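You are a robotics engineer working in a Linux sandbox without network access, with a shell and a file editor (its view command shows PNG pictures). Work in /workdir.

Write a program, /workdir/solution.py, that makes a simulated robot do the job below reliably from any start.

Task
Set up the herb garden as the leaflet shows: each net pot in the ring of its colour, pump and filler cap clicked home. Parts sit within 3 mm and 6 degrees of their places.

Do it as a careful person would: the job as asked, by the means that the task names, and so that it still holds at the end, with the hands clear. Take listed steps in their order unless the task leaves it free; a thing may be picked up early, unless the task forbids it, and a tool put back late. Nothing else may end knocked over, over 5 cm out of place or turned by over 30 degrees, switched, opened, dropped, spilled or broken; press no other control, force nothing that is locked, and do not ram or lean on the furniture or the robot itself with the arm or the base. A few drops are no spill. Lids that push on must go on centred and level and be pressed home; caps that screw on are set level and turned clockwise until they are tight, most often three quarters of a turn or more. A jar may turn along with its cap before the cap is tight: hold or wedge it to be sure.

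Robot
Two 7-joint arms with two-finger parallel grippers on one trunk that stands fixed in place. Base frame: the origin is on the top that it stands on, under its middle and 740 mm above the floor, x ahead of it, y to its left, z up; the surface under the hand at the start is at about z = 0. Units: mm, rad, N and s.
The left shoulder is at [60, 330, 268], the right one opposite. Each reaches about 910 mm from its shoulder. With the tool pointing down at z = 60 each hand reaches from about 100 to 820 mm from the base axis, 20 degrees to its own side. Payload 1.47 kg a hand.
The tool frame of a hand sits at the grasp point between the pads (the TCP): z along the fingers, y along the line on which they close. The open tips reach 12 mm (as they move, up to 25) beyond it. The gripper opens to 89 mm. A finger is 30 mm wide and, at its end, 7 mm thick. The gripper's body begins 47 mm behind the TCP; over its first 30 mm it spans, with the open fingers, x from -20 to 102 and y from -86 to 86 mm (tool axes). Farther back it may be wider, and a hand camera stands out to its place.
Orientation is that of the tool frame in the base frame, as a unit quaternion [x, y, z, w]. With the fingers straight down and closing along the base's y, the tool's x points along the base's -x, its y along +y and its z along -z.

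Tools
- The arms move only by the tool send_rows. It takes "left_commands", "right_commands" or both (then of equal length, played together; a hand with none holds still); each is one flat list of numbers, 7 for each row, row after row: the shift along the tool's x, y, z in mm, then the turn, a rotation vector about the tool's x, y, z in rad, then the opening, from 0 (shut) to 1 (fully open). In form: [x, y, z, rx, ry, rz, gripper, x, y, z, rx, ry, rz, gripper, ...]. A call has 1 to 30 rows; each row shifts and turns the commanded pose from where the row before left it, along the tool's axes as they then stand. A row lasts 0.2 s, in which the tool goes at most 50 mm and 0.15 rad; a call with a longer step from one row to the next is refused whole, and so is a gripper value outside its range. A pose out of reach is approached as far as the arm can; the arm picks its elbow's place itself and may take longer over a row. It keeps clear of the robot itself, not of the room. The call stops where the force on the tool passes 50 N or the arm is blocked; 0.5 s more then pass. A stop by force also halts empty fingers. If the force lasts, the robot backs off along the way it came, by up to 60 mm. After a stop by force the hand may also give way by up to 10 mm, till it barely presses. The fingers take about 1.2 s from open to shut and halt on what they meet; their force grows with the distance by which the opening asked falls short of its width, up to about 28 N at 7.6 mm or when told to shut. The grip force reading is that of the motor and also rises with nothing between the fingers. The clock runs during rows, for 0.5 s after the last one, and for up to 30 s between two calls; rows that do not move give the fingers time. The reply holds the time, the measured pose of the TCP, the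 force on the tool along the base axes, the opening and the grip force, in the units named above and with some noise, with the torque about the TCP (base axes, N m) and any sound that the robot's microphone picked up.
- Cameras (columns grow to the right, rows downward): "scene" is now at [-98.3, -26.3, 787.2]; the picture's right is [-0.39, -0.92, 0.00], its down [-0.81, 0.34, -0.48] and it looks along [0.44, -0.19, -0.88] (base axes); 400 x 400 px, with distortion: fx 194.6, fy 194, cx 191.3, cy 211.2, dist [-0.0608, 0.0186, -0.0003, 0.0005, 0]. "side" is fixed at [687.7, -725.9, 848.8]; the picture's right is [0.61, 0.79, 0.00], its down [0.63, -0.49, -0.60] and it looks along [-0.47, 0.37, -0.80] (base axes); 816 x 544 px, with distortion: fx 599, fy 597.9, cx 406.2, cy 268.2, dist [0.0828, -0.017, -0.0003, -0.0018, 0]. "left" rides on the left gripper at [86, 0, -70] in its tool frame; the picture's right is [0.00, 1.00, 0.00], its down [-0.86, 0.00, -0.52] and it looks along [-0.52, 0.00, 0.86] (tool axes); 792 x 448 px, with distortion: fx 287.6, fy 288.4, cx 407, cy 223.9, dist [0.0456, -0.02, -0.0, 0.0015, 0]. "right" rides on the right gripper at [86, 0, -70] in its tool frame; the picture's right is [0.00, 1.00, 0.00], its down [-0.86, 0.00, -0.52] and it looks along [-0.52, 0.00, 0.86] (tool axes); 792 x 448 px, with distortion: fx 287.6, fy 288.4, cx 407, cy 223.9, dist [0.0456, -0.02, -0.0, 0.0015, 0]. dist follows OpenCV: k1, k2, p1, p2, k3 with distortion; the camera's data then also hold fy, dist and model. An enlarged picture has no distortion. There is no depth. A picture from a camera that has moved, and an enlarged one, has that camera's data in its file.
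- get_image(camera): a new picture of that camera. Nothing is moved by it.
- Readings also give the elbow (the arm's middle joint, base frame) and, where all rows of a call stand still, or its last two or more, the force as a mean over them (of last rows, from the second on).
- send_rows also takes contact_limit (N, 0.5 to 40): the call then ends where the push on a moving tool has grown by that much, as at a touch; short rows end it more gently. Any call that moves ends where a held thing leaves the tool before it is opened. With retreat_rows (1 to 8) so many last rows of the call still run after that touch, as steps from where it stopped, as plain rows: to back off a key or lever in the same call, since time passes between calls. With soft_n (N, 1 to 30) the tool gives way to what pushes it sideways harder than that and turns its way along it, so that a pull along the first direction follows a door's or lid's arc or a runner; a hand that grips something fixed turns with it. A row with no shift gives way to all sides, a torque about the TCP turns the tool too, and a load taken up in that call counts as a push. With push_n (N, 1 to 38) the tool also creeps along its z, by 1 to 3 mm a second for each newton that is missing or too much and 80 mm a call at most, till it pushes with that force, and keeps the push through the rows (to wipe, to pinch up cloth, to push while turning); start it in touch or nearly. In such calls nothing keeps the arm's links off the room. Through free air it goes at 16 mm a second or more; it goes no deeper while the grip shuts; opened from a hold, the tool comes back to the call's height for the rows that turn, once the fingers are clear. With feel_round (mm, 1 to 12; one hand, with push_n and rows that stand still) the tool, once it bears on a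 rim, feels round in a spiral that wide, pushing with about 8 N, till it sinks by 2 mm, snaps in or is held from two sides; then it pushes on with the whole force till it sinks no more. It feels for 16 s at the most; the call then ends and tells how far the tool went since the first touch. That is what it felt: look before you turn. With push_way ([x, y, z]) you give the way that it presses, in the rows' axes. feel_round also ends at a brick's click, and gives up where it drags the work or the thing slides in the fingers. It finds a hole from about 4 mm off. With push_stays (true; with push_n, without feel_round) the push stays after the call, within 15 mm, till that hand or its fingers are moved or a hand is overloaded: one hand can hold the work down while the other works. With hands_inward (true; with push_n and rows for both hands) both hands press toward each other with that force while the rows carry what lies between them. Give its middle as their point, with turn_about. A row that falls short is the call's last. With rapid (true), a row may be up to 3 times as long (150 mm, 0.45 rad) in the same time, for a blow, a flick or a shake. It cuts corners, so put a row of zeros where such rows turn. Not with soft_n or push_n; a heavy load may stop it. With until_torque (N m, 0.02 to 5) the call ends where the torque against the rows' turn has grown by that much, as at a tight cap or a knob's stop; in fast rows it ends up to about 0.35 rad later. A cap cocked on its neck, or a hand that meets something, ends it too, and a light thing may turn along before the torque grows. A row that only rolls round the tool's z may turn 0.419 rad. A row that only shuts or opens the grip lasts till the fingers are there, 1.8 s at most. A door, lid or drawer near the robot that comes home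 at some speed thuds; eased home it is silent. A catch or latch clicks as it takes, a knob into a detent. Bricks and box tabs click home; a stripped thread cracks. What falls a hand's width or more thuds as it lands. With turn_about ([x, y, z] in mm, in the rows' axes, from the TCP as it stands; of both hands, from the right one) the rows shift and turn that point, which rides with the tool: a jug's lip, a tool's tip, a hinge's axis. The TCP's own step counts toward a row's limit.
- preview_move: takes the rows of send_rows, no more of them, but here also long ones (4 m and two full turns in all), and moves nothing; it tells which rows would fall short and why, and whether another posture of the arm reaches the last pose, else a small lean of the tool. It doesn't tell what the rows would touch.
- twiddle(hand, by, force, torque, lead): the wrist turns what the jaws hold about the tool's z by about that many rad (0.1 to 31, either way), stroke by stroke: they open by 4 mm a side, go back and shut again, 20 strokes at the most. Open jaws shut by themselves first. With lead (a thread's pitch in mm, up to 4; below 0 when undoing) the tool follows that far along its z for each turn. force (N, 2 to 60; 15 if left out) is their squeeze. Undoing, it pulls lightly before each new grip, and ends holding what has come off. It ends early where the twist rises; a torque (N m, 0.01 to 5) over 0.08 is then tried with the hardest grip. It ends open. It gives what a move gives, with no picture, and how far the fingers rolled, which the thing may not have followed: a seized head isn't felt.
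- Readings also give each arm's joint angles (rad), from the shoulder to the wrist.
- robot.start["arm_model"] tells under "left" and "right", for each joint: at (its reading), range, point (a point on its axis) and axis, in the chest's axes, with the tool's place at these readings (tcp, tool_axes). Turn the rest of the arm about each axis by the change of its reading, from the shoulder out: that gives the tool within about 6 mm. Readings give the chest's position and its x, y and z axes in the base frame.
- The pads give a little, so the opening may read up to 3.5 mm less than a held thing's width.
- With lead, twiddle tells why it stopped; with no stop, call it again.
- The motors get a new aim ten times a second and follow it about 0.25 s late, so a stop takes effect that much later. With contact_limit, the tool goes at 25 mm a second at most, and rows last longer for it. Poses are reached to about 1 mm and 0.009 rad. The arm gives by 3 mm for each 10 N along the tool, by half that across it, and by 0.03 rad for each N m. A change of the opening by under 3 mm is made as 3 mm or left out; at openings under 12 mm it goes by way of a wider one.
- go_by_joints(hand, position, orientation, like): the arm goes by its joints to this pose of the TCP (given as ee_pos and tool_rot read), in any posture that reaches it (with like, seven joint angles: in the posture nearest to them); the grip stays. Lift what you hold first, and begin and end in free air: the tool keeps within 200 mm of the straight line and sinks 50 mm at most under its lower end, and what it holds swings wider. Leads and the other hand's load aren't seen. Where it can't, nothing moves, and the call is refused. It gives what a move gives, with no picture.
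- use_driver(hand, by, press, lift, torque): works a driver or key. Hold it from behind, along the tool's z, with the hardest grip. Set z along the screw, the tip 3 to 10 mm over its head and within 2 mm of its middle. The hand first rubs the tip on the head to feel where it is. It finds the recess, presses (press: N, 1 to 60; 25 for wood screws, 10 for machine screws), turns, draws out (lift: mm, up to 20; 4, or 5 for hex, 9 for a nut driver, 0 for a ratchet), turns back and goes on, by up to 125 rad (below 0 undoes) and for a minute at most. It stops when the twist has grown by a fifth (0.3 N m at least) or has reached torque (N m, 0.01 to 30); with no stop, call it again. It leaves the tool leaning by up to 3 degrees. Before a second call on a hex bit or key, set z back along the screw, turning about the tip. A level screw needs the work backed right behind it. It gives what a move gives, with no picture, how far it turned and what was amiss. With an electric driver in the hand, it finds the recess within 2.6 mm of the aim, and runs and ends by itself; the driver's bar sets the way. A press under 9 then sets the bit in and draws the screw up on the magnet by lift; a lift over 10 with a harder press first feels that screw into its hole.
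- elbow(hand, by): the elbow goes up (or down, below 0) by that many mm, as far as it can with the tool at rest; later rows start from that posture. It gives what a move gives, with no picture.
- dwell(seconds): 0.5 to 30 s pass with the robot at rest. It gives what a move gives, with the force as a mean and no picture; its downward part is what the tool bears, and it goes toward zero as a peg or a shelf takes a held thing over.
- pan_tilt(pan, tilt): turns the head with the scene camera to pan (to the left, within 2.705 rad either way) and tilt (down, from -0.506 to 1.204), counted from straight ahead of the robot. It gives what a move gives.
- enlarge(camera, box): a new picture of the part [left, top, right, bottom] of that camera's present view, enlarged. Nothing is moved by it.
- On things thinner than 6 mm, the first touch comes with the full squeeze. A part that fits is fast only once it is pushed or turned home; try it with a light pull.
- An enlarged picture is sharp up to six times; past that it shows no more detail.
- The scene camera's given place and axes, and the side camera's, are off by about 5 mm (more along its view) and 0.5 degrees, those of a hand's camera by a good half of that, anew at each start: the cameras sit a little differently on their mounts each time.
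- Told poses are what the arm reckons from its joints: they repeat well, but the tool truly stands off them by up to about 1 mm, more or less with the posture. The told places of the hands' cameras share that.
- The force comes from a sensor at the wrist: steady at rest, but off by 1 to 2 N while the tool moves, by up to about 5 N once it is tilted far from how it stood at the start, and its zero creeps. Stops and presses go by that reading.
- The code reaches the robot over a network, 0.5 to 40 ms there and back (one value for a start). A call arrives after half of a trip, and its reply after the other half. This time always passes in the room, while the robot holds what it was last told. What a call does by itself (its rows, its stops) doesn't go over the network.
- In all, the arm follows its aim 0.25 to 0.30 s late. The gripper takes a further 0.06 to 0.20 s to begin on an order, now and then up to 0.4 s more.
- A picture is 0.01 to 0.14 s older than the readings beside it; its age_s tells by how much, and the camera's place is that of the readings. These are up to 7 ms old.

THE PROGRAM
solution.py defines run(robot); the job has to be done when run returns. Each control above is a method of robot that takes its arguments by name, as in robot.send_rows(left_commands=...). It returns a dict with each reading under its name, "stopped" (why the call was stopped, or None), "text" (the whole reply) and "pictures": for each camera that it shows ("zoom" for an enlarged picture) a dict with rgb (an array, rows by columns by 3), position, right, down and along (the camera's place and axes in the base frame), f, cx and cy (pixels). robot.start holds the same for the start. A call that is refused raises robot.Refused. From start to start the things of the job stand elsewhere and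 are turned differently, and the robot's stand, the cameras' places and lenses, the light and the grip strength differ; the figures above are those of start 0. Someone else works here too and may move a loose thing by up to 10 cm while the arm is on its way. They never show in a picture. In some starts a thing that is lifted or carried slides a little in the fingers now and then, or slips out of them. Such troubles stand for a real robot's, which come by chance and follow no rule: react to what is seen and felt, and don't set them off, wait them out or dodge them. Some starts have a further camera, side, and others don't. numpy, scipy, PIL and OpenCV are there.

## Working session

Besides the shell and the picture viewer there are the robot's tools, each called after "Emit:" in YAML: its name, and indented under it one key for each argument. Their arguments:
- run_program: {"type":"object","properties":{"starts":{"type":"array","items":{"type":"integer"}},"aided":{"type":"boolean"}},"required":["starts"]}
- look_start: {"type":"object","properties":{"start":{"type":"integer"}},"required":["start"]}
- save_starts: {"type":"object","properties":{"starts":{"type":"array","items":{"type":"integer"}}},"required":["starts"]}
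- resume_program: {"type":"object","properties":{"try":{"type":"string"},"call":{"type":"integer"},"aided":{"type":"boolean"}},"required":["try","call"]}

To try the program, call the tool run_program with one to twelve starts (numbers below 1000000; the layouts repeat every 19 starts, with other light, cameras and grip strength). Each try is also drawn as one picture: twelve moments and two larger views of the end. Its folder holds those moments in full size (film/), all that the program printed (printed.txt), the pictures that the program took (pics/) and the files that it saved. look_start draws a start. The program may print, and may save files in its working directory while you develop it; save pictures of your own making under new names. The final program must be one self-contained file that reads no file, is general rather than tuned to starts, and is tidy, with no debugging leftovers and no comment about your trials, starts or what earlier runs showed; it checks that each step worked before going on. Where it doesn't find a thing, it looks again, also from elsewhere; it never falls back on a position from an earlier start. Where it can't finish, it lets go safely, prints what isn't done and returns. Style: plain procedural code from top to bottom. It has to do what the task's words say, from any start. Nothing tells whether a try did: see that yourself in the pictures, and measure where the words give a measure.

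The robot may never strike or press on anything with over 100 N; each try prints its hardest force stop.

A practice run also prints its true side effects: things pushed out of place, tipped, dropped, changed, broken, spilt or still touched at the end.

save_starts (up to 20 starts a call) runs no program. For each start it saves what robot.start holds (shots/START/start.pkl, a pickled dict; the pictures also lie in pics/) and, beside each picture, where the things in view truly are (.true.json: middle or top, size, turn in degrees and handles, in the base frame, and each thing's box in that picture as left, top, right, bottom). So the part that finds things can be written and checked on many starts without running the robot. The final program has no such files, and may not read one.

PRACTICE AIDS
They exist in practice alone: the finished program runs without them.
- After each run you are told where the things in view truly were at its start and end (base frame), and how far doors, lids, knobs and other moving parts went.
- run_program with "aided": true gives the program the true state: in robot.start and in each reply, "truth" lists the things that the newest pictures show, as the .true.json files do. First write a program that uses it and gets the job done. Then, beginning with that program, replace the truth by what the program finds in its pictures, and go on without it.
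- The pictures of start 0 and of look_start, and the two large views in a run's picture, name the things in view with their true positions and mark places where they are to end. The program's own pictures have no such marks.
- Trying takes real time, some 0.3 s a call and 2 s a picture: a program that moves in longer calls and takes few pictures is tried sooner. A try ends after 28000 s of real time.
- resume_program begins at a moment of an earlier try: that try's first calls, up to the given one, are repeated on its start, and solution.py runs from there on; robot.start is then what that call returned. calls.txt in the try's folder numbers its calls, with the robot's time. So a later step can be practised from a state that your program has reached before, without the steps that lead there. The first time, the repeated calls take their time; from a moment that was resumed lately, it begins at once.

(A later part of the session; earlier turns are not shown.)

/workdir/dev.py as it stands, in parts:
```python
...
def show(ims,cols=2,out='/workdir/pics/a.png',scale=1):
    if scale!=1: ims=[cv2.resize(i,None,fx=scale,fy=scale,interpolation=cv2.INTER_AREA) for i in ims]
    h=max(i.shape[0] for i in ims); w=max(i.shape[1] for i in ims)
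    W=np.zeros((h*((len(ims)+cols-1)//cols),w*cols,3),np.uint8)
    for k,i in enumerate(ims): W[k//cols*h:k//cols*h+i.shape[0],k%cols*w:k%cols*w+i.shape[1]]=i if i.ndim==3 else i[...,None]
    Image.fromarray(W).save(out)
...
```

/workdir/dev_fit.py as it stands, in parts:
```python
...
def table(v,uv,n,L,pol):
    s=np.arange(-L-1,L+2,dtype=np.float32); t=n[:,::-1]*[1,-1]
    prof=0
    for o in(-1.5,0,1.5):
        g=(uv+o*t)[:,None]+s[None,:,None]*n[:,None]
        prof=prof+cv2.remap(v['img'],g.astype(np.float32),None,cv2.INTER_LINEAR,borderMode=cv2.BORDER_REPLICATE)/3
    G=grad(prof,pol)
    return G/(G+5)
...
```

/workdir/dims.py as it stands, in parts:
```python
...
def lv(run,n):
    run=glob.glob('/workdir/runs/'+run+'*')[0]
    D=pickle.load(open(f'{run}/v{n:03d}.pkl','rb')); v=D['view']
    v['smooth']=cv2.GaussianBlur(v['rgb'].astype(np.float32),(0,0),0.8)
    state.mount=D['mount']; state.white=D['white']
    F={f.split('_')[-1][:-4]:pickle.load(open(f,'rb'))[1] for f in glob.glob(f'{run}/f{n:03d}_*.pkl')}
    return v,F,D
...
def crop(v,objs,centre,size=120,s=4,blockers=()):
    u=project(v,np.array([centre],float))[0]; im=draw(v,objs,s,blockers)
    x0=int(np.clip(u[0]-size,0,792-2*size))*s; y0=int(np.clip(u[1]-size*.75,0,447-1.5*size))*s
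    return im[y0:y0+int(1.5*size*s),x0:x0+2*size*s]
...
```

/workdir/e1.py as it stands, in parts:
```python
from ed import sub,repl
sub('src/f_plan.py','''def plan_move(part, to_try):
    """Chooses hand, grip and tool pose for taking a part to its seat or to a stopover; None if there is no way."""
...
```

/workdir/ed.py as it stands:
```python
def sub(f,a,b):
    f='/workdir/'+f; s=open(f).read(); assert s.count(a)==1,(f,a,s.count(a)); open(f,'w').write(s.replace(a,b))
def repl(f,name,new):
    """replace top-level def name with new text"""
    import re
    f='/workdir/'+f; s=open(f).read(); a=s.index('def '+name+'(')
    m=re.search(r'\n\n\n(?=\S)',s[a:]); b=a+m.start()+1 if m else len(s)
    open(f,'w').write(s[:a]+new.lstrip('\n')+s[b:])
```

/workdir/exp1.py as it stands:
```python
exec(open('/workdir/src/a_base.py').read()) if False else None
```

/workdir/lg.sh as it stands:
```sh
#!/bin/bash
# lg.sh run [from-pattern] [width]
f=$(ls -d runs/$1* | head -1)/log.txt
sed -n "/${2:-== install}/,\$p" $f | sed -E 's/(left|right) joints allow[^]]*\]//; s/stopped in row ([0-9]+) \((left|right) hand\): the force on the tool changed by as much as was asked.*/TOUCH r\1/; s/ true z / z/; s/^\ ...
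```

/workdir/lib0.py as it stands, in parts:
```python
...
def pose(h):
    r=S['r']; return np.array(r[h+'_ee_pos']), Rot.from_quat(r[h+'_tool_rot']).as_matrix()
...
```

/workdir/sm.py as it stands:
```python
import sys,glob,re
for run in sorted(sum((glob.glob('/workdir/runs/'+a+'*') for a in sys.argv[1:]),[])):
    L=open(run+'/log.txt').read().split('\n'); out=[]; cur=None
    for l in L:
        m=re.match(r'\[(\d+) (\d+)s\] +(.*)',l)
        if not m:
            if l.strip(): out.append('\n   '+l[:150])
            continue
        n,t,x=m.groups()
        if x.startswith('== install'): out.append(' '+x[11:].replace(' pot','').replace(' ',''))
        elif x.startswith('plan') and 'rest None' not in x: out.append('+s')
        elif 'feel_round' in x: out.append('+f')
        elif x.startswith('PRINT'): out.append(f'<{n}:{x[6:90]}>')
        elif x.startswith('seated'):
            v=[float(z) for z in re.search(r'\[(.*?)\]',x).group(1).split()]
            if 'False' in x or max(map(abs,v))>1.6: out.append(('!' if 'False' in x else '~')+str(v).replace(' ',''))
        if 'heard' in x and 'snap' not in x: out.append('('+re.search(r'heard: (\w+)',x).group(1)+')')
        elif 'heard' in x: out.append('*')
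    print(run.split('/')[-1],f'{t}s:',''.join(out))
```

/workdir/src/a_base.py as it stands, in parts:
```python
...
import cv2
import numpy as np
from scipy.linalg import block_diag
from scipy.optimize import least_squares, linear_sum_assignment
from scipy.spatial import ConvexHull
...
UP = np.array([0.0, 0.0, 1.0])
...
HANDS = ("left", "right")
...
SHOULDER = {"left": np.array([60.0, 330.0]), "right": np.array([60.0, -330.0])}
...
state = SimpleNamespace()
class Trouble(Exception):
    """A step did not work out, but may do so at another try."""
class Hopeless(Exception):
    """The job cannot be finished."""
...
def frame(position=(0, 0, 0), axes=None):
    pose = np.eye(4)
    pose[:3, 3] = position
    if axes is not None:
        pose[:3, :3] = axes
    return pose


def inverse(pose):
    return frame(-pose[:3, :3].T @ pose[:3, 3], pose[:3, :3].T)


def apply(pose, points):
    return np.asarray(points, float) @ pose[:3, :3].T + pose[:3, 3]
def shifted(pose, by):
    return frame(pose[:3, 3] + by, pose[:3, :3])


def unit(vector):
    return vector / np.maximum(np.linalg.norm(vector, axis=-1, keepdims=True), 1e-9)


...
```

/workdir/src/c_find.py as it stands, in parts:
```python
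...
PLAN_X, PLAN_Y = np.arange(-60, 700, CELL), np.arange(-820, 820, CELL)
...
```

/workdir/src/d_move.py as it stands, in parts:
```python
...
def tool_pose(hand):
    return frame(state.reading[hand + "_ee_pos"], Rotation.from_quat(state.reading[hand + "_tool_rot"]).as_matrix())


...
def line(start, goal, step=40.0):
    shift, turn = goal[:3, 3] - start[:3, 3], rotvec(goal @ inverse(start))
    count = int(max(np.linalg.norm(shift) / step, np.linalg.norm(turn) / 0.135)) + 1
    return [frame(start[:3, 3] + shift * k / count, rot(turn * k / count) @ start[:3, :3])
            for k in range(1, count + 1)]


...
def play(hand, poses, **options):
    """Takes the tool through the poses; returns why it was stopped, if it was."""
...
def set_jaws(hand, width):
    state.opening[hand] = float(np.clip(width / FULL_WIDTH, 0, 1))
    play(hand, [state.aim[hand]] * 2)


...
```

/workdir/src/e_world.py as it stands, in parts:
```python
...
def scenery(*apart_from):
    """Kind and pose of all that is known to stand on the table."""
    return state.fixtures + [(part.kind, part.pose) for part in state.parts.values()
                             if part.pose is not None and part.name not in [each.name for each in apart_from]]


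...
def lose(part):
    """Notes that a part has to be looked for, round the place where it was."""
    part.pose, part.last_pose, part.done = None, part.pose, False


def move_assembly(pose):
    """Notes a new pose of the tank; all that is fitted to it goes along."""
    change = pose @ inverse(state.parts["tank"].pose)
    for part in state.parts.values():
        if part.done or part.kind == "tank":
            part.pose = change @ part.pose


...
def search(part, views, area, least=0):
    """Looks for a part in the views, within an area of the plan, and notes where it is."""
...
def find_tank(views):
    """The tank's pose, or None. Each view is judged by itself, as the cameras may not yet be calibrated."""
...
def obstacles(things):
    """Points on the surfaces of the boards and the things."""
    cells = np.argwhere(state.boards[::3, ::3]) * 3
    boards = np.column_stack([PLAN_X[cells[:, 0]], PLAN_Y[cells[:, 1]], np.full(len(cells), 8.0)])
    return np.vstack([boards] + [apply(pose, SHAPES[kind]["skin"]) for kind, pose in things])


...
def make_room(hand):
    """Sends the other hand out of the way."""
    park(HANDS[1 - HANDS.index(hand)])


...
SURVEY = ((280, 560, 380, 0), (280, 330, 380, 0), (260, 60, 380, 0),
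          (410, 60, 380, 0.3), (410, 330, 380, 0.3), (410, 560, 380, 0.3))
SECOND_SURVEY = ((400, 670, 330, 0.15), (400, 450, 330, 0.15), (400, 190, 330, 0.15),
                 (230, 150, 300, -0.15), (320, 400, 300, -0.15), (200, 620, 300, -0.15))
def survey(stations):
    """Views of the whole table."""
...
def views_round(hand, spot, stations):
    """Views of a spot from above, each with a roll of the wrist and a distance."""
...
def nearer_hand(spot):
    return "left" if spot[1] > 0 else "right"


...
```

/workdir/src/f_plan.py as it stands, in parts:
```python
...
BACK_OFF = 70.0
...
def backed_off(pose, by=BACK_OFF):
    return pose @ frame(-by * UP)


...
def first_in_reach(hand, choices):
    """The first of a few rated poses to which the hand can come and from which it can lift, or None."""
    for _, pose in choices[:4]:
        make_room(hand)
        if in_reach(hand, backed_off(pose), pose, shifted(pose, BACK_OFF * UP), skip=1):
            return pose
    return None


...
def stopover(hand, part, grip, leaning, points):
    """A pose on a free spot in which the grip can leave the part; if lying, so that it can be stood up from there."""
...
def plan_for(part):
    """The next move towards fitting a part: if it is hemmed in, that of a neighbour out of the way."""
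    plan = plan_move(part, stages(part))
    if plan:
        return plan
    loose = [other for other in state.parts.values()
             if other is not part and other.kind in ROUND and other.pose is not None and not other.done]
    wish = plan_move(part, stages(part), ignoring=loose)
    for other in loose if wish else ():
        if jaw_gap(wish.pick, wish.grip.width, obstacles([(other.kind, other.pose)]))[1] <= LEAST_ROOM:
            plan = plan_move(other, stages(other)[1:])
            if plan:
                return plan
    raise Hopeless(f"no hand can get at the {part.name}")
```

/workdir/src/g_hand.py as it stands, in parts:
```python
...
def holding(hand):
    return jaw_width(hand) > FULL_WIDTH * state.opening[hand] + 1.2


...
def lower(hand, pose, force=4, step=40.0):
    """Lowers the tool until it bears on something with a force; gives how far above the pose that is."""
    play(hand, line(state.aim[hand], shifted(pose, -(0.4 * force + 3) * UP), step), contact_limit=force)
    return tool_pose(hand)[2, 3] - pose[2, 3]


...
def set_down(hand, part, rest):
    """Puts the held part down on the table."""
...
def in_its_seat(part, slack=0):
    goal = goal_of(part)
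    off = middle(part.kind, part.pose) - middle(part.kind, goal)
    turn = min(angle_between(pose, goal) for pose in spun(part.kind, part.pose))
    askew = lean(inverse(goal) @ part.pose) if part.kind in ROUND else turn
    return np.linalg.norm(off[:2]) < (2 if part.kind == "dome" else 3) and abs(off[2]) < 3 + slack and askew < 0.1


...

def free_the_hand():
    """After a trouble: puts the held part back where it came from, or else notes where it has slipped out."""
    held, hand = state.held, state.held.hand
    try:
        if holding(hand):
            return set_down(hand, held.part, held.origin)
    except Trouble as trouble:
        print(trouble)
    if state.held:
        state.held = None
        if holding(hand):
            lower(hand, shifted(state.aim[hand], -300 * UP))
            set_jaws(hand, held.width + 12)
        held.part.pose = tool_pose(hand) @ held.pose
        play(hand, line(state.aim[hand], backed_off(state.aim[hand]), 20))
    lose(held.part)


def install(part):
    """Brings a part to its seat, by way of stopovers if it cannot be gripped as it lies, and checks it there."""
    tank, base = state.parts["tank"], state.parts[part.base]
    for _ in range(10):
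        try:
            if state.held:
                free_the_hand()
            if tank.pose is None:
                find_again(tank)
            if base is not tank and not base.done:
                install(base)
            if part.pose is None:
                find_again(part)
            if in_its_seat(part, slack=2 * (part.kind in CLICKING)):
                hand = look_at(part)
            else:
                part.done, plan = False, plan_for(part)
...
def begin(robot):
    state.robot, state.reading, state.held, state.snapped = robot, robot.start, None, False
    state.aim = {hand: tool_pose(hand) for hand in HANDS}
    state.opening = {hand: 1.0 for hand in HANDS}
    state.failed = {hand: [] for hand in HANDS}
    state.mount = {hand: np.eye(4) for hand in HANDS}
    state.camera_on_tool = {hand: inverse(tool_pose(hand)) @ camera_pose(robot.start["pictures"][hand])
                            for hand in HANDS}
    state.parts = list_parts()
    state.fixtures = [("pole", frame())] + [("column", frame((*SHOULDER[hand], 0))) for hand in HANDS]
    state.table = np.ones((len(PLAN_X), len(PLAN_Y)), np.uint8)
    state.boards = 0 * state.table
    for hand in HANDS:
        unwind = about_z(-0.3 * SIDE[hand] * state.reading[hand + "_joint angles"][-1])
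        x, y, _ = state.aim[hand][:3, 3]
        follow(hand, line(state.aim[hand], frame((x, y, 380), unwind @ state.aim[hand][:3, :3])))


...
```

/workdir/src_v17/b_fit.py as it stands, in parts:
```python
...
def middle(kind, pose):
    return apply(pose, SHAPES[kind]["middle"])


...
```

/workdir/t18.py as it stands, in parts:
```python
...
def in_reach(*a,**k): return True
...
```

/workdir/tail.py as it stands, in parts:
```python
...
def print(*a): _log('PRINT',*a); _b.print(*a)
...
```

```bash
cd /workdir && ./lg.sh 019_start2 "install dome 4" 150 | grep -v preview | grep -vE "tank e|install post|v9[678] " | sed -n '1,9p;/dome 4?/,$p' | head -64
```

```text
574 == install dome 4
576 plan dome 4 [482.2, -335.8, 5.6] yaw 0.5 lean 13.1 -> right w 50 pitch 0.00 polar [425.14, -0.03, 40.73, -0.68, 0.21, 0.08] rest None 0.4s
579 v90 dome 4 e0.86 m1.86 [481.5, -335.3, 5.8] yaw 140.2 lean 14.3 | err [-1.0, -0.5, 0.3] z[-2.0, 49.0] tilt 14
582 jaws 46.0 -> 49.6 18.1
587 v91 in hand e0.60 d [-0.1 -1.  -0.4] [ 4. -3.  1.] | err [-1.6, -1.3, -0.7] z[105.0, 141.0] tilt 0
587 v91 deck e0.79 m1.79 [304.9, 118.3, 55.7] yaw -0.1 lean 0.2 | err [-1.1, -0.7, -1.1] z[56.0, 79.0] tilt 0
590 lower off [0.13 0.57 0.32] F [0.5, 0.1, 1.0] 
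593 v92 deck e0.79 m1.79 [304.9, 118.6, 55.8] yaw 0.0 lean 0.3 | err [-1.1, -0.4, -1.0] z[56.0, 79.0] tilt 0
593 v92 dome 4 e0.74 m1.74 [323.3, 34.3, 60.7] yaw 0.0 lean 0.4 | err [-0.8, -0.6, -0.3] z[61.0, 97.0] tilt 0
645 == install dome 4?
648 v102 deck e0.74 m1.74 [305.4, 117.9, 55.8] yaw -0.0 lean 4.4 | err [0.4, -1.1, -1.0] z[56.0, 79.0] tilt 0
648 v102 dome 4 e0.59 m1.59 [322.6, 35.8, 61.2] yaw -0.0 lean 5.5 | err [0.1, -0.1, 0.1] z[61.0, 97.0] tilt 0
648 v102 dome 4 e0.73 m1.73 [322.4, 38.2, 61.2] yaw 1.7 lean 8.4 | err [0.0, 1.0, 0.0] z[61.0, 97.0] tilt 0
648 seated dome 4 False [-0.2  1.4  0.2] lean 8.4
650 plan dome 4 [322.4, 38.2, 61.2] yaw 0.6 lean 8.4 -> left w 50 pitch 0.00 polar [397.19, -0.84, 96.84, -0.46, 0.06, 0.13] rest None 1.0s
653 v103 dome 4 e0.53 m1.53 [322.4, 36.8, 61.1] yaw 105.5 lean 9.3 | err [0.7, -0.8, -0.1] z[61.0, 97.0] tilt 0
656 jaws 46.0 -> 48.8 17.9
661 v104 in hand e0.52 d [-0.5 -0.5 -6. ] [18. -6.  1.] | err [-0.5, -0.6, 6.4] z[102.0, 145.0] tilt 6
661 v104 deck e0.51 m1.51 [304.9, 118.0, 56.1] yaw 0.2 lean 6.2 | err [-0.1, -1.0, -0.7] z[56.0, 79.0] tilt 0
664 lower off [ 0.59 -0.09 17.76] F [0.4, 0.4, -0.7] 
665 rows {'push_n': 5} pos [322.3, 32.3, 107.5] F [0.6, 1.2, 5.0] w 48.4 | 
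666 rows {'push_n': 5, 'feel_round': 4} pos [322.3, 35.5, 98.8] F [0.3, 0.8, -0.1] w 48.4 |  went: [-0.1, 3.2, -8.9] stopped in row 3 (left hand): it 
669 v105 in hand e0.60 d [-0.4 -0.   6.1] [ -9. 111.   1.] | err [0.6, 0.1, -0.3] z[97.0, 137.0] tilt 3
669 v105 deck e0.49 m1.49 [305.6, 117.5, 55.6] yaw -0.2 lean 8.7 | err [0.6, -1.5, -1.3] z[56.0, 79.0] tilt 0
672 lower off [-0.25  0.03  1.92] F [0.5, 1.2, 0.4] 
675 v106 deck e0.62 m1.62 [305.0, 119.4, 54.7] yaw -0.0 lean 12.3 | err [0.0, 0.4, -2.3] z[56.0, 79.0] tilt 0
675 v106 dome 4 e0.00 m0.00 [322.8, 38.3, 59.6] yaw -0.0 lean 12.3 | err [1.8, 3.3, -1.9] z[61.0, 97.0] tilt 0
675 v106 dome 4 e0.62 m1.62 [321.2, 33.8, 61.2] yaw 57.2 lean 0.2 | err [0.2, -1.1, 0.2] z[61.0, 97.0] tilt 0
675 seated dome 4 False [-1.5 -4.3  1.2] lean 0.2
677 plan dome 4 [321.2, 33.8, 61.2] yaw 5.2 lean 0.2 -> left w 50 pitch 0.00 polar [394.87, -0.85, 97.21, -1.16, -0.0, -0.0] rest None 0.9s
680 v107 dome 4 e0.84 m1.84 [321.2, 34.2, 61.3] yaw 65.2 lean 0.1 | err [0.2, -0.8, 0.3] z[61.0, 97.0] tilt 0
683 jaws 46.0 -> 49.2 17.9
688 v108 in hand e0.60 d [-1.  -0.1  0.3] [ 4. -8.  0.] | err [0.5, 0.1, -0.3] z[97.0, 144.0] tilt 12
688 v108 deck e0.63 m1.63 [304.3, 120.3, 53.5] yaw -0.2 lean 17.3 | err [-0.7, 1.3, -3.8] z[56.0, 79.0] tilt 0
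691 lower off [ 0.46 -0.36 19.41] F [0.4, 0.7, -0.5] 
692 rows {'push_n': 5} pos [316.2, 36.6, 110.0] F [-0.5, 1.5, 5.7] w 49.2 | 
693 rows {'push_n': 5, 'feel_round': 4} pos [319.3, 35.4, 99.1] F [0.8, 0.3, 0.4] w 49.2 |  went: [3.2, -1.4, -11.0] stopped in row 3 (left hand): it 
696 v109 in hand e0.45 d [0.5 0.  0. ] [-11. -17.   0.] | err [0.2, -0.3, -0.8] z[97.0, 138.0] tilt 5
696 v109 deck e0.56 m1.56 [304.9, 120.1, 51.2] yaw -0.3 lean 24.3 | err [-1.1, -0.9, -6.5] z[56.0, 79.0] tilt 0
701 lower off [-0.47  0.21 15.81] F [0.4, 0.5, 0.1] 
702 rows {'push_n': 5} pos [316.3, 43.1, 103.4] F [-0.4, 0.6, 3.8] w 48.8 | 
703 rows {'push_n': 5, 'feel_round': 4} pos [315.0, 42.6, 103.3] F [0.0, 0.9, 4.6] w 48.8 |  went: [-1.2, -0.5, -0.2]
707 !! measure_held the dome 4 is not to be seen between the fingers
707 PRINT the dome 4 is not to be seen between the fingers
710 v111 in hand e0.42 d [ 0.  -1.  -1.4] [ 9.  8. -0.] | err [0.9, -0.3, -1.5] z[87.0, 137.0] tilt 14
714 lower off [ 1.05 -0.77  6.43] F [0.2, 0.6, -0.6] 
715 lower off [ 0.35 -0.27  2.03] F [0.2, 0.9, -0.9] 
719 plan dome 4 [321.7, 33.9, 63.3] yaw 65.4 lean 0.0 -> left w 50 pitch 0.00 polar [395.19, -0.85, 99.33, -0.78, -0.0, -0.0] rest [450.0, 230.0, 0.0]
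722 v112 dome 4 e0.86 m1.86 [322.0, 37.5, 61.0] yaw 86.9 lean 0.4 | err [-0.1, -0.6, -0.0] z[61.0, 97.0] tilt 0
725 jaws 46.0 -> 49.2 17.8
729 v113 in hand e0.67 d [ 0.2 -0.4  0.1] [-2. -8.  1.] | err [-1.0, -0.4, -0.5] z[30.0, 66.0] tilt 0
731 lower off [ 0.19  0.1  -0.39] F [-0.2, 0.8, -0.3] 
735 plan dome 4 [450.2, 230.1, 0.0] yaw 179.8 lean 0.0 -> left w 50 pitch 0.00 polar [402.78, -0.25, 36.02, 0.09, 0.0, 0.0] rest [450.0, 230.0, 0.0] y
738 v114 dome 4 e0.81 m1.81 [449.5, 229.6, -0.6] yaw 170.6 lean 0.2 | err [-0.5, -0.5, -0.6] z[0.0, 36.0] tilt 0
741 jaws 46.0 -> 49.6 18.2
745 v115 in hand e0.66 d [ 0.6  0.4 -0.2] [-0. -8.  1.] | err [-1.2, -0.1, -0.9] z[31.0, 67.0] tilt 0
747 lower off [ 0.09  0.05 -0.38] F [-0.4, 0.6, 0.1] 
751 plan dome 4 [450.1, 230.1, 0.0] yaw -179.9 lean 0.0 -> left w 50 pitch 0.00 polar [402.72, -0.25, 36.02, -0.02, 0.0, 0.0] rest [450.0, 230.0, 0.0]
754 v116 dome 4 e0.80 m1.80 [449.6, 229.5, -0.3] yaw 164.3 lean 0.1 | err [-0.4, -0.5, -0.3] z[0.0, 36.0] tilt 0
757 jaws 46.0 -> 48.4 18.4
761 v117 in hand e0.66 d [0.6 0.  0. ] [ 3. -8.  1.] | err [-0.1, -0.7, -0.5] z[30.0, 66.0] tilt 0
763 lower off [ 0.71 -0.07 -0.44] F [-0.5, 0.9, 0.1] 
767 plan dome 4 [450.6, 230.0, 0.0] yaw -179.7 lean 0.0 -> left w 50 pitch 0.00 polar [403.23, -0.25, 36.02, -0.1, -0.0, -0.0] rest [450.0, 230.0, 0.0
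770 v118 dome 4 e0.81 m1.81 [449.7, 229.2, -0.5] yaw 160.0 lean 0.2 | err [-0.3, -0.8, -0.5] z[0.0, 36.0] tilt 0
```

```bash
cd /workdir && python - <<'E'
from ed import sub,repl
sub('src/a_base.py','''def inverse(pose):
    return frame(-pose[:3, :3].T @ pose[:3, 3], pose[:3, :3].T)


''','')
sub('src/a_base.py','import numpy as np\n','import numpy as np\nfrom numpy.linalg import inv as inverse\n')
sub('src/f_plan.py','''        if in_reach(hand, backed_off(pose), pose, shifted(pose, BACK_OFF * UP), skip=1):''','''        inward = shifted(pose, np.r_[5 * unit(SHOULDER[hand] - pose[:2, 3]), 0])
        if in_reach(hand, backed_off(pose), pose, inward, shifted(pose, BACK_OFF * UP), skip=1):''')
sub('src/f_plan.py','''to which the hand can come and from which it can lift, or None."""''','''that the hand can reach, with a little to spare, and lift from; or None."""''')
sub('src/g_hand.py','''    return np.linalg.norm(off[:2]) < (2 if part.kind == "dome" else 3) and''','''    return np.linalg.norm(off[:2]) < (2.3 if part.kind == "dome" else 3.6) and''')
E
grep -n "inverse(" src/*.py | grep -v "inverse([a-z_.]*)" | cut -c1-140 | head -0
cat > /tmp/t.py <<'E'
exec(open('dims.py').read())
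ims=[]
for run,n in (('019_start2',64),('019_start2',67),('017_start5',59)):
    v,F,D=lv(run,n)
    if 'plug' not in F: print(F.keys()); continue
    ims.append(crop(v,[('plug',F['plug'])],middle('plug',F['plug']),size=125,s=2))
show(ims,3)
E
python /tmp/t.py; for r in 017_start5 019_start1 019_start2 015_start2; do ./lg.sh $r "install plug 1" | sed -n '1,/install dome/p' | grep "in hand" | awk '{printf "%s %s  ",$2,$5}'; echo; done
```

```text
v57 e0.46  v60 e0.44  v63 e0.42  v66 e0.38  
v115 e0.43  v117 e0.47  v120 e0.48  v123 e0.43  v126 e0.45  
v62 e0.44  v64 e0.41  v67 e0.43  v70 e0.43  v73 e0.48  v76 e0.44  
v59 e0.86  v61 e0.78  v64 e0.76  v67 e0.79  v70 e0.86  
```

View /workdir/pics/a.png

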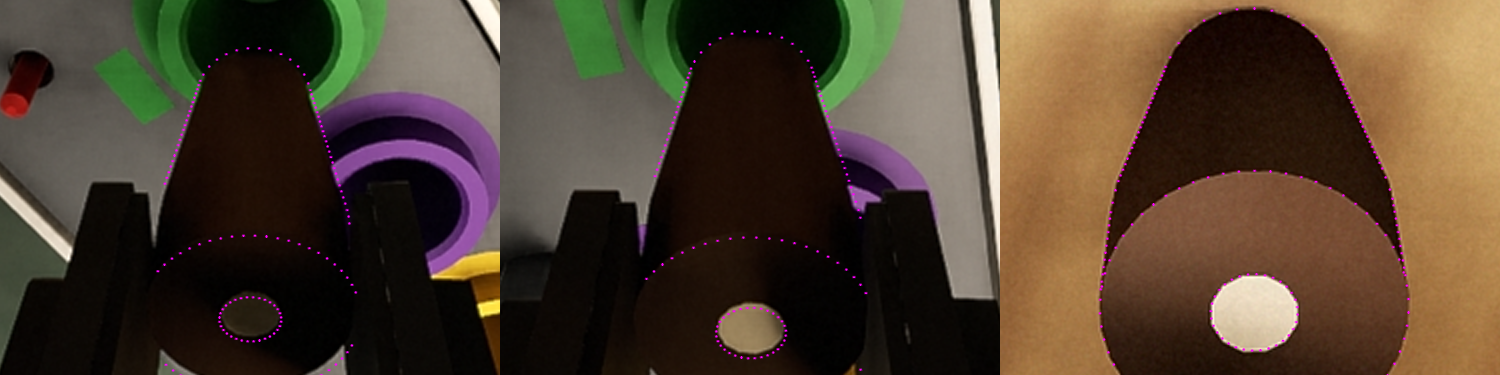

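```bash
cd /workdir && python - <<'E'
from ed import sub,repl
repl('src/e_world.py','find_again','''def look_round(spot, distance):
    make_room(nearer_hand(spot))
    return views_round(nearer_hand(spot), spot, [(roll, distance) for roll in (-1.0, 0.0, 1.0)])


def area_round(spot, radius):
    return state.table * (np.hypot(PLAN_X[:, None] - spot[0], PLAN_Y - spot[1]) < radius)


def search_and_confirm(part, views, area):
    """Looks for a part in the views and then, from near by, at each place where it seems to be."""
    for _ in range(3):
        if not search(part, views, area):
            break
        spot = middle(part.kind, part.pose)
        if search(part, look_round(spot, 260) or views, area_round(spot, 50), least=1.3 if part.colour else 1.55):
            return True
        area = area * (1 - area_round(spot, 30))
    return False


def find_again(part):
    """Looks for a part round the place where it was, then over the whole table."""
    views, area = [], state.table
    for stations in (None, SURVEY, SECOND_SURVEY):
        if stations:
            views, area = views + survey(stations), state.table
        elif part.last_pose is not None:
            spot = middle(part.kind, part.last_pose) * [1, 1, 0] + 30 * UP
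            views, area = look_round(spot, 400), area_round(spot, 220)
        if part.kind != "tank":
            if views and search_and_confirm(part, views, area):
                return
        elif (pose := find_tank(views)) is not None:
            part.pose = part.last_pose
            return move_assembly(pose)
    raise Hopeless(f"the {part.name} is not to be seen")
''')
sub('src/f_plan.py','''    raise Hopeless(f"no hand can get at the {part.name}")''','''    state.failed = {hand: [] for hand in HANDS}
    lose(part)
    raise Trouble(f"no hand can get at the {part.name}")''')
repl('src/g_hand.py','free_the_hand','''def free_the_hand():
    """After a trouble: puts the held part down again, or else notes where it has slipped out."""
    held, hand = state.held, state.held.hand
    try:
        if holding(hand):
            grip, rest = SimpleNamespace(pose=inverse(held.pose), width=held.width), None
            if held.part.kind == "post":
                rest = stopover(hand, held.part, grip, 0, obstacles(scenery(held.part)))
            return set_down(hand, held.part, held.origin if rest is None else rest)
    except Trouble as trouble:
        print(trouble)
    if state.held:
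        state.held = None
        if holding(hand):
            lower(hand, shifted(state.aim[hand], -300 * UP))
            set_jaws(hand, held.width + 12)
        held.part.pose = tool_pose(hand) @ held.pose
        play(hand, line(state.aim[hand], backed_off(state.aim[hand]), 20))
    lose(held.part)
''')
sub('src/g_hand.py','    for _ in range(10):\n        try:\n            if state.held:','    for _ in range(12):\n        try:\n            if state.held:')
E
python build.py
```

```text
1758 lines
```

Emit:
run_program:
  starts: [0,1,2,3,4,7]
  aided: true

```text
start 0: the program ran to its end; ended at 714 s after 567 calls; force stops 0; side effects: none; picture: runs/022_start0/film.png
truly, at the start (base frame, mm): red level float middle [463.0, -563.0, 43.0], turned -177.0 degrees; planting deck middle [234.0, 115.0, 32.0], turned -91.0 degrees; green net pot middle [240.0, -528.0, 30.0], turned -90.0 degrees; seed plug middle [395.0, -376.0, 35.0], turned -90.0 degrees; clear dome middle [320.0, -376.0, 26.0], turned -90.0 degrees; purple net pot middle [203.0, -300.0, 22.0], turned -4.0 degrees; seed plug middle [395.0, -452.0, 35.0], turned -90.0 degrees; clear dome middle [320.0, -452.0, 26.0], turned -90.0 degrees; yellow net pot middle [84.0, -568.0, 22.0], turned -175.0 degrees; seed plug middle [395.0, -528.0, 35.0], turned -90.0 degrees; clear dome middle [320.0, -528.0, 26.0], turned -90.0 degrees; orange net pot middle [151.0, -450.0, 22.0], turned 162.0 degrees; seed plug middle [427.0, -616.0, 35.0], turned 32.0 degrees; clear dome middle [320.0, -604.0, 26.0], turned -90.0 degrees; lamp post middle [427.0, 11.0, 93.0], turned -91.0 degrees; grow lamp middle [372.0, 112.0, 28.0], turned -91.0 degrees
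truly, at the end (base frame, mm): red level float middle [276.0, -81.0, 43.0], turned -149.0 degrees; planting deck middle [308.0, -180.0, 68.0], turned -90.0 degrees; green net pot middle [327.0, -96.0, 49.0], turned -18.0 degrees; seed plug middle [326.0, -152.0, 57.0], turned -53.0 degrees; clear dome middle [327.0, -96.0, 79.0], turned 13.0 degrees; purple net pot middle [327.0, -152.0, 49.0], turned -58.0 degrees; seed plug middle [327.0, -96.0, 57.0], turned -23.0 degrees; clear dome middle [328.0, -264.0, 79.0], turned 1.0 degrees; yellow net pot middle [327.0, -208.0, 49.0], turned -131.0 degrees; seed plug middle [327.0, -209.0, 57.0], turned -21.0 degrees; clear dome middle [328.0, -152.0, 79.0], turned 13.0 degrees; orange net pot middle [327.0, -264.0, 49.0], turned 2.0 degrees; seed plug middle [327.0, -263.0, 57.0], turned 72.0 degrees; clear dome middle [327.0, -208.0, 79.0], turned 18.0 degrees; lamp post middle [379.0, -180.0, 105.0], turned -90.0 degrees; grow lamp middle [346.0, -180.0, 184.0], turned -90.0 degrees
the green pot cannot be put in from this grip
The herb garden is set up.

start 1: the program ran to its end; ended at 941 s after 729 calls; force stops 1, the hardest at 50 N; side effects: none; picture: runs/022_start1/film.png
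truly, at the start (base frame, mm): red level float middle [442.0, -137.0, 43.0], turned 35.0 degrees; planting deck middle [236.0, 464.0, 32.0], turned -99.0 degrees; green net pot middle [258.0, -246.0, 30.0], turned 89.0 degrees; seed plug middle [395.0, -76.0, 35.0], turned -90.0 degrees; clear dome middle [320.0, -76.0, 26.0], turned -90.0 degrees; purple net pot middle [244.0, -94.0, 30.0], turned 11.0 degrees; seed plug middle [395.0, -152.0, 35.0], turned -90.0 degrees; clear dome middle [320.0, -152.0, 26.0], turned -90.0 degrees; yellow net pot middle [240.0, -304.0, 30.0], turned -90.0 degrees; seed plug middle [460.0, -278.0, 35.0], turned 149.0 degrees; clear dome middle [320.0, -228.0, 26.0], turned -90.0 degrees; orange net pot middle [181.0, 3.0, 22.0], turned 146.0 degrees; seed plug middle [473.0, -381.0, 13.0], turned 179.0 degrees; clear dome middle [350.0, -305.0, 26.0], turned -5.0 degrees; lamp post middle [413.0, 337.0, 93.0], turned -99.0 degrees; grow lamp middle [440.0, 483.0, 19.0], turned 17.0 degrees
truly, at the end (base frame, mm): red level float middle [274.0, 220.0, 43.0], turned 10.0 degrees; planting deck middle [306.0, 121.0, 68.0], turned -90.0 degrees; green net pot middle [323.0, 205.0, 49.0], turned -157.0 degrees; seed plug middle [323.0, 149.0, 57.0], turned -77.0 degrees; clear dome middle [323.0, 149.0, 79.0], turned -83.0 degrees; purple net pot middle [323.0, 149.0, 49.0], turned 138.0 degrees; seed plug middle [323.0, 93.0, 57.0], turned -48.0 degrees; clear dome middle [324.0, 205.0, 79.0], turned -82.0 degrees; yellow net pot middle [324.0, 94.0, 49.0], turned -63.0 degrees; seed plug middle [323.0, 37.0, 57.0], turned -173.0 degrees; clear dome middle [324.0, 94.0, 79.0], turned -18.0 degrees; orange net pot middle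 [324.0, 37.0, 49.0], turned 121.0 degrees; seed plug middle [323.0, 205.0, 57.0], turned 14.0 degrees; clear dome middle [324.0, 38.0, 79.0], turned 54.0 degrees; lamp post middle [379.0, 120.0, 105.0], turned -90.0 degrees; grow lamp middle [440.0, 483.0, 19.0], turned 17.0 degrees
the left hand did not arrive (stopped in row 26 (left hand): the force on the tool passed its limit at 50 N (the readings are from after the stop); the commanded pose is now the measured one)
no hand can get at the lamp
no hand can get at the lamp
no hand can get at the lamp
no hand can get at the lamp
no hand can get at the lamp
no hand can get at the lamp
no hand can get at the lamp
no hand can get at the lamp
no hand can get at the lamp
no hand can get at the lamp
no hand can get at the lamp
no hand can get at the lamp
the lamp could not be fitted
Not done: lamp

start 2: the program ran to its end; ended at 724 s after 615 calls; force stops 0; side effects: none; picture: runs/022_start2/film.png
truly, at the start (base frame, mm): red level float middle [418.0, -135.0, 43.0], turned 0.0 degrees; planting deck middle [234.0, 410.0, 32.0], turned -84.0 degrees; green net pot middle [169.0, -262.0, 22.0], turned 121.0 degrees; seed plug middle [395.0, -76.0, 35.0], turned -90.0 degrees; clear dome middle [320.0, -76.0, 26.0], turned -90.0 degrees; purple net pot middle [230.0, -58.0, 30.0], turned 76.0 degrees; seed plug middle [422.0, -191.0, 35.0], turned -72.0 degrees; clear dome middle [320.0, -152.0, 26.0], turned -90.0 degrees; yellow net pot middle [240.0, -304.0, 30.0], turned -90.0 degrees; seed plug middle [420.0, -242.0, 35.0], turned -87.0 degrees; clear dome middle [320.0, -228.0, 26.0], turned -90.0 degrees; orange net pot middle [149.0, -105.0, 22.0], turned -132.0 degrees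; seed plug middle [366.0, -308.0, 35.0], turned -92.0 degrees; clear dome middle [484.0, -339.0, 23.0], turned -127.0 degrees; lamp post middle [438.0, 330.0, 93.0], turned -84.0 degrees; grow lamp middle [426.0, 436.0, 19.0], turned -22.0 degrees
truly, at the end (base frame, mm): red level float middle [274.0, 219.0, 43.0], turned 71.0 degrees; planting deck middle [305.0, 119.0, 68.0], turned -90.0 degrees; green net pot middle [323.0, 203.0, 49.0], turned 153.0 degrees; seed plug middle [323.0, 34.0, 57.0], turned -57.0 degrees; clear dome middle [324.0, 146.0, 79.0], turned -67.0 degrees; purple net pot middle [324.0, 146.0, 49.0], turned 157.0 degrees; seed plug middle [323.0, 89.0, 57.0], turned -45.0 degrees; clear dome middle [324.0, 91.0, 79.0], turned -51.0 degrees; yellow net pot middle [324.0, 90.0, 49.0], turned -80.0 degrees; seed plug middle [324.0, 145.0, 57.0], turned -86.0 degrees; clear dome middle [323.0, 202.0, 79.0], turned -78.0 degrees; orange net pot middle [323.0, 35.0, 49.0], turned 116.0 degrees; seed plug middle [323.0, 202.0, 57.0], turned 129.0 degrees; clear dome middle [322.0, 35.0, 79.0], turned -24.0 degrees; lamp post middle [377.0, 119.0, 105.0], turned -90.0 degrees; grow lamp middle [344.0, 119.0, 184.0], turned -90.0 degrees
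the fingers met something on the way to the yellow pot
the fingers met something on the way to the yellow pot
the fingers met something on the way to the yellow pot
the fingers did not close on the plug 1
the plug 1 is not where it was
The herb garden is set up.

start 3: the program ran to its end; ended at 987 s after 809 calls; force stops 0; side effects: none; picture: runs/022_start3/film.png
truly, at the start (base frame, mm): red level float middle [385.0, -71.0, 43.0], turned -100.0 degrees; planting deck middle [201.0, 459.0, 32.0], turned -82.0 degrees; green net pot middle [190.0, -178.0, 30.0], turned -90.0 degrees; seed plug middle [353.0, 3.0, 35.0], turned 53.0 degrees; clear dome middle [246.0, -20.0, 26.0], turned -157.0 degrees; purple net pot middle [159.0, 112.0, 22.0], turned 3.0 degrees; seed plug middle [322.0, -128.0, 35.0], turned -90.0 degrees; clear dome middle [270.0, -102.0, 26.0], turned -90.0 degrees; yellow net pot middle [23.0, -235.0, 22.0], turned -37.0 degrees; seed plug middle [345.0, -178.0, 35.0], turned -90.0 degrees; clear dome middle [270.0, -178.0, 26.0], turned -90.0 degrees; orange net pot middle [75.0, -76.0, 22.0], turned 100.0 degrees; seed plug middle [257.0, -276.0, 35.0], turned 45.0 degrees; clear dome middle [423.0, -261.0, 26.0], turned 174.0 degrees; lamp post middle [407.0, 386.0, 93.0], turned -82.0 degrees; grow lamp middle [380.0, 553.0, 19.0], turned 38.0 degrees
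truly, at the end (base frame, mm): red level float middle [225.0, 269.0, 43.0], turned -129.0 degrees; planting deck middle [258.0, 170.0, 68.0], turned -90.0 degrees; green net pot middle [275.0, 253.0, 49.0], turned -31.0 degrees; seed plug middle [276.0, 87.0, 57.0], turned 41.0 degrees; clear dome middle [276.0, 141.0, 79.0], turned -151.0 degrees; purple net pot middle [276.0, 197.0, 49.0], turned 70.0 degrees; seed plug middle [274.0, 253.0, 57.0], turned -66.0 degrees; clear dome middle [421.0, 289.0, 18.0], turned 74.0 degrees; yellow net pot middle [276.0, 142.0, 49.0], turned 86.0 degrees; seed plug middle [275.0, 197.0, 57.0], turned -50.0 degrees; clear dome middle [275.0, 253.0, 79.0], turned -68.0 degrees; orange net pot middle [277.0, 87.0, 49.0], turned 123.0 degrees; seed plug middle [275.0, 142.0, 57.0], turned 65.0 degrees; clear dome middle [277.0, 87.0, 79.0], turned -135.0 degrees; lamp post middle [330.0, 170.0, 105.0], turned -90.0 degrees; grow lamp middle [380.0, 553.0, 19.0], turned 38.0 degrees
the left hand did not arrive (out of reach)
the fingers did not close on the green pot
the green pot is not where it was
the dome 2 could not be fitted
Not done: lamp, dome 2

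start 4: the program ran to its end; ended at 753 s after 592 calls; force stops 0; side effects: none; picture: runs/022_start4/film.png
truly, at the start (base frame, mm): red level float middle [428.0, -474.0, 43.0], turned -75.0 degrees; planting deck middle [247.0, 254.0, 32.0], turned -101.0 degrees; green net pot middle [238.0, -447.0, 30.0], turned -113.0 degrees; seed plug middle [418.0, -211.0, 13.0], turned 180.0 degrees; clear dome middle [314.0, -250.0, 26.0], turned -177.0 degrees; purple net pot middle [240.0, -276.0, 30.0], turned -90.0 degrees; seed plug middle [478.0, -284.0, 35.0], turned -81.0 degrees; clear dome middle [320.0, -352.0, 26.0], turned -90.0 degrees; yellow net pot middle [136.0, -491.0, 22.0], turned 170.0 degrees; seed plug middle [397.0, -399.0, 35.0], turned 124.0 degrees; clear dome middle [327.0, -422.0, 26.0], turned 8.0 degrees; orange net pot middle [166.0, -207.0, 22.0], turned -133.0 degrees; seed plug middle [429.0, -526.0, 35.0], turned -146.0 degrees; clear dome middle [322.0, -520.0, 26.0], turned 56.0 degrees; lamp post middle [419.0, 118.0, 93.0], turned -101.0 degrees; grow lamp middle [383.0, 227.0, 28.0], turned -101.0 degrees
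truly, at the end (base frame, mm): red level float middle [275.0, 18.0, 43.0], turned -34.0 degrees; planting deck middle [308.0, -82.0, 68.0], turned -90.0 degrees; green net pot middle [327.0, 2.0, 49.0], turned -51.0 degrees; seed plug middle [326.0, 1.0, 57.0], turned 159.0 degrees; clear dome middle [328.0, -166.0, 79.0], turned 139.0 degrees; purple net pot middle [326.0, -54.0, 49.0], turned -65.0 degrees; seed plug middle [328.0, -111.0, 57.0], turned -70.0 degrees; clear dome middle [327.0, -54.0, 79.0], turned -12.0 degrees; yellow net pot middle [327.0, -110.0, 49.0], turned -56.0 degrees; seed plug middle [327.0, -55.0, 57.0], turned 173.0 degrees; clear dome middle [327.0, 2.0, 79.0], turned 128.0 degrees; orange net pot middle [327.0, -166.0, 49.0], turned 167.0 degrees; seed plug middle [327.0, -167.0, 57.0], turned -85.0 degrees; clear dome middle [327.0, -110.0, 79.0], turned 144.0 degrees; lamp post middle [378.0, -81.0, 105.0], turned -180.0 degrees; grow lamp middle [345.0, -82.0, 184.0], turned -90.0 degrees
the yellow pot cannot be put in from this grip
the plug 4 has slipped out
The herb garden is set up.

start 7: the program ran to its end; ended at 617 s after 442 calls; force stops 0; side effects: none; picture: runs/022_start7/film.png
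truly, at the start (base frame, mm): red level float middle [465.0, -452.0, 43.0], turned -90.0 degrees; planting deck middle [275.0, 125.0, 32.0], turned -90.0 degrees; green net pot middle [240.0, -528.0, 30.0], turned -90.0 degrees; seed plug middle [395.0, -376.0, 35.0], turned -90.0 degrees; clear dome middle [311.0, -357.0, 26.0], turned 134.0 degrees; purple net pot middle [167.0, -367.0, 17.0], turned -105.0 degrees; seed plug middle [382.0, -423.0, 35.0], turned -66.0 degrees; clear dome middle [320.0, -452.0, 26.0], turned -90.0 degrees; yellow net pot middle [79.0, -572.0, 22.0], turned -164.0 degrees; seed plug middle [426.0, -511.0, 35.0], turned -115.0 degrees; clear dome middle [320.0, -528.0, 26.0], turned -90.0 degrees; orange net pot middle [45.0, -434.0, 22.0], turned -30.0 degrees; seed plug middle [432.0, -587.0, 35.0], turned -70.0 degrees; clear dome middle [320.0, -604.0, 26.0], turned -90.0 degrees; lamp post middle [470.0, 25.0, 93.0], turned -90.0 degrees; grow lamp middle [413.0, 125.0, 28.0], turned -90.0 degrees
truly, at the end (base frame, mm): 
the purple pot has slipped out
no hand can get at the purple pot
no hand can get at the purple pot
no hand can get at the purple pot
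no hand can get at the purple pot
no hand can get at the purple pot
no hand can get at the purple pot
no hand can get at the purple pot
no hand can get at the purple pot
no hand can get at the purple pot
no hand can get at the purple pot
the purple pot could not be fitted
Not done: post, yellow pot, orange pot, purple pot, plug 1, plug 2, plug 3, plug 4, cap, lamp, dome 1, dome 2, dome 3, dome 4
```

```bash
cd /workdir && cat > sm2.sh <<'E'
#!/bin/bash
python sm.py "$@" | sed -E 's/(<[0-9]+:no hand can get at the [a-z 0-9]+>)(\+s|<[0-9]+:no hand can get at the [a-z 0-9]+>)+/\1.../g; s/stopped in row[^>]*//' | cut -c1-700
E
chmod +x sm2.sh; ./sm2.sh 022_start0 022_start1 022_start2 022_start3 022_start4 022_start7; grep -h -A1 "line_up" runs/022_start*/log.txt | grep -v "^--" | sed -E 's/^\[[0-9 s]+\] +//; s/ F .*//' | paste - - | cut -c1-100
```

```text
022_start0 714s:  float pump+s+s* float? deck green<210:the green pot cannot be put in from this grip> purple yellow orange+s plug1 plug2 plug3 plug4 dome1 dome2 dome3 dome4 cap* post dome1? dome2?~[2.0,0.3,-0.1] dome3? dome4?~[1.8,0.8,0.0] lamp<567:The herb garden is set up.>
022_start1 941s:  float pump+s* float? deck green purple yellow orange plug1+s~[-1.8,-1.0,0.4] plug2 plug3 plug4~[-2.2,-1.5,0.3] dome1 dome2 dome3 dome4 cap* post dome1? dome2? dome3?![-1.0,2.1,-0.1]+s<516:the left hand did not arrive (>~[0.7,1.8,-0.2] dome4? lamp+s+s<529:no hand can get at the lamp>...<727:the lamp could not be fitted><729:Not done: lamp>
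022_start2 724s:  float pump* float? deck green+s purple yellow<245:the fingers met something on the way to the yellow pot><253:the fingers met something on the way to the yellow pot><261:the fingers met something on the way to the yellow pot> orange plug1<311:the fingers did not close on the plug 1><316:the plug 1 is not where it was>+s~[-0.4,-2.4,0.5] plug2~[0.7,-2.5,0.4] plug3~[-1.3,-2.6,0.4] plug4~[-0.3,-2.5,0.3] dome1 dome2 dome3 dome4 cap* post dome1? dome2? dome3? dome4? lamp<615:The herb garden is set up.>
022_start3 987s:  float pump+s* float? deck<179:the left hand did not arrive (out of reach)> green<218:the fingers did not close on the green pot><223:the green pot is not where it was>+s purple yellow+s orange plug1~[-2.2,-0.9,0.5] plug2~[-2.1,0.2,0.3] plug3~[-2.2,1.2,0.3] plug4 dome1 dome2 dome3~[-0.2,-1.8,0.1] dome4 cap* post dome1? dome2?+s+s+s+s+s+s+s+s+s+s+s+s<806:the dome 2 could not be fitted><809:Not done: lamp, dome 2>
022_start4 753s:  float pump+s* float? deck green purple yellow<239:the yellow pot cannot be put in from this grip> orange plug1+s~[-1.5,-1.7,0.5] plug2~[-0.0,-2.3,0.4] plug3~[0.2,-2.0,0.3] plug4<384:the plug 4 has slipped out>~[0.2,-2.3,0.3] dome1 dome2 dome3 dome4~[2.0,0.0,0.0] cap* post dome1? dome2? dome3? dome4?~[2.2,-0.2,-0.1] lamp<592:The herb garden is set up.>
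022_start7 617s:  float pump+s* float? deck green purple+s+s<239:the purple pot has slipped out>+s+s<260:no hand can get at the purple pot>...<440:the purple pot could not be fitted><442:Not done: post, yellow pot, orange pot, purple pot, plug 1, plug 2, plug 3, plug 4, >
v42 line_up [-0.27  0.1   0.12]	lower off [-0.22  0.36  0.33]
v89 line_up [-0.05 -0.99 -0.42]	lower off [-0.01  0.35  1.96]
v40 line_up [1.56 2.11 0.7 ]	lower off [-0.37 -0.28  1.41]
v85 line_up [-1.82  0.53 -0.33]	lower off [0.44 0.35 1.4 ]
v38 line_up [0.55 2.58 1.2 ]	lower off [0.53 0.45 0.46]
v96 line_up [-0.88 -1.74 -0.31]	lower off [ 0.27 -0.54  1.61]
v43 line_up [0.25 3.02 1.28]	lower off [ 0.75 -0.4   0.76]
v98 line_up [-0.68 -1.12 -0.3 ]	lower off [ 0.48 -0.32  1.37]
v40 line_up [-1.04  0.74  0.59]	lower off [-0.49  0.22  0.74]
v94 line_up [ 0.61 -1.32 -0.22]	lower off [0.1  0.29 1.45]
v40 line_up [ 1.19 -0.4   0.58]	lower off [0.39 0.69 0.47]
```

```bash
cd /workdir && grep -B7 -A6 "passed its limit" runs/022_start1/log.txt | head -16 | cut -c1-220; echo; ./lg.sh 022_start1 "install lamp" 200 | head -12; grep "search lamp" runs/022_start1/log.txt | head -3
```

```text
[505 619s]    v89 deck e0.75 m1.75 [305.2, 120.9, 56.4] yaw 0.1 lean 0.0 | err [-0.8, -0.1, -0.4] true z [56.0, 79.0] tilt 0
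[505 619s]    v89 dome 3 e0.65 m1.65 [322.1, 95.3, 61.3] yaw 0.1 lean 1.3 | err [-0.7, 1.0, 0.3] true z [61.0, 97.0] tilt 0
[505 619s]    v89 dome 3 e0.46 m1.46 [324.5, 90.3, 64.6] yaw 7.5 lean 6.5 | err [1.0, -1.7, 3.5] true z [61.0, 97.0] tilt 0
[505 619s]   seated dome 3 False [-1.   2.1 -0.1] lean 1.3
[507 619s]  plan dome 3 [322.1, 95.3, 61.3] yaw -3.2 lean 1.3 -> left w 50 pitch -0.30 polar [356.64, -0.74, 96.24, -0.88, 0.23, 0.21] rest [480.0, 260.0, 0.0] yaw 180.0 lean 0.0 2.5s
[510 626s]    v90 dome 3 e0.78 m1.78 [322.5, 95.7, 61.3] yaw 86.8 lean 0.9 | err [-0.5, 1.4, 0.3] true z [61.0, 97.0] tilt 0
[513 631s]    jaws 46.0 -> 48.8 17.9
[516 632s]    rows {} pos [486.1, 261.7, 92.6] F [0.3, 0.2, -0.2] w 48.8 | left joints allow a turn about the tool's z of: [2.967, -3.665] stops so far: 1, the hardest at 50 N stopped in row 26 (left hand): the force on 
[516 638s]   !! travel the left hand did not arrive (stopped in row 26 (left hand): the force on the tool passed its limit at 50 N (the readings are from after the stop); the commanded pose is now the measured one)
[516 638s] PRINT the left hand did not arrive (stopped in row 26 (left hand): the force on the tool passed its limit at 50 N (the readings are from after the stop); the commanded pose is now the measured one)
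[519 644s]    v91 in hand e0.58 d [ 1.2  0.8 -1.9] [  3. -46.  -1.] | err [-0.3, 1.2, 0.3] true z [92.0, 131.0] tilt 3
[521 647s]    lower off [ 0.28 -0.71 -0.51] F [-0.1, -0.2, 1.2] 
[526 653s]    v92 tank e0.87 m1.87 [306.0, 119.6, 0.3] yaw 0.0 lean 0.0 
[526 653s]    v92 deck e0.75 m1.75 [304.9, 120.7, 56.3] yaw 0.1 lean 0.0 | err [-1.1, -0.3, -0.4] true z [56.0, 79.0] tilt 0
[526 653s]    v92 dome 3 e0.62 m1.62 [324.1, 94.6, 61.2] yaw 0.1 lean 1.7 | err [-0.4, 0.5, 0.2] true z [61.0, 97.0] tilt 0
[526 653s]    v92 dome 3 e0.64 m1.64 [324.4, 94.4, 61.2] yaw 86.8 lean 2.2 | err [-0.3, 0.4, 0.1] true z [61.0, 97.0] tilt 0

529 == install lamp
529 plan lamp [431.4, 506.9, 44.5] yaw 106.5 lean 17.6 -> NONE 0.0s
529 plan lamp [431.4, 506.9, 44.5] yaw 106.5 lean 17.6 -> NONE 0.0s
529 PRINT no hand can get at the lamp
538 search lamp [433.0, 505.8, 47.5] yaw 106.5 lean 20.0 4.9s
547 search lamp [433.3, 505.4, 48.0] yaw 106.5 lean 20.8 3.1s
547 plan lamp [433.3, 505.4, 48.0] yaw 106.5 lean 20.8 -> NONE 0.1s
547 plan lamp [433.3, 505.4, 48.0] yaw 106.5 lean 20.8 -> NONE 0.1s
547 PRINT no hand can get at the lamp
556 search lamp [432.9, 505.8, 47.0] yaw 106.6 lean 20.0 6.0s
565 search lamp [433.1, 505.6, 47.8] yaw 106.5 lean 20.3 3.5s
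565 plan lamp [433.1, 505.6, 47.8] yaw 106.5 lean 20.3 -> NONE 0.1s
[93 97s]  search lamp [431.4, 506.9, 44.5] yaw 106.5 lean 17.6 2.2s
[538 663s]  search lamp [433.0, 505.8, 47.5] yaw 106.5 lean 20.0 4.9s
[547 676s]  search lamp [433.3, 505.4, 48.0] yaw 106.5 lean 20.8 3.1s
```

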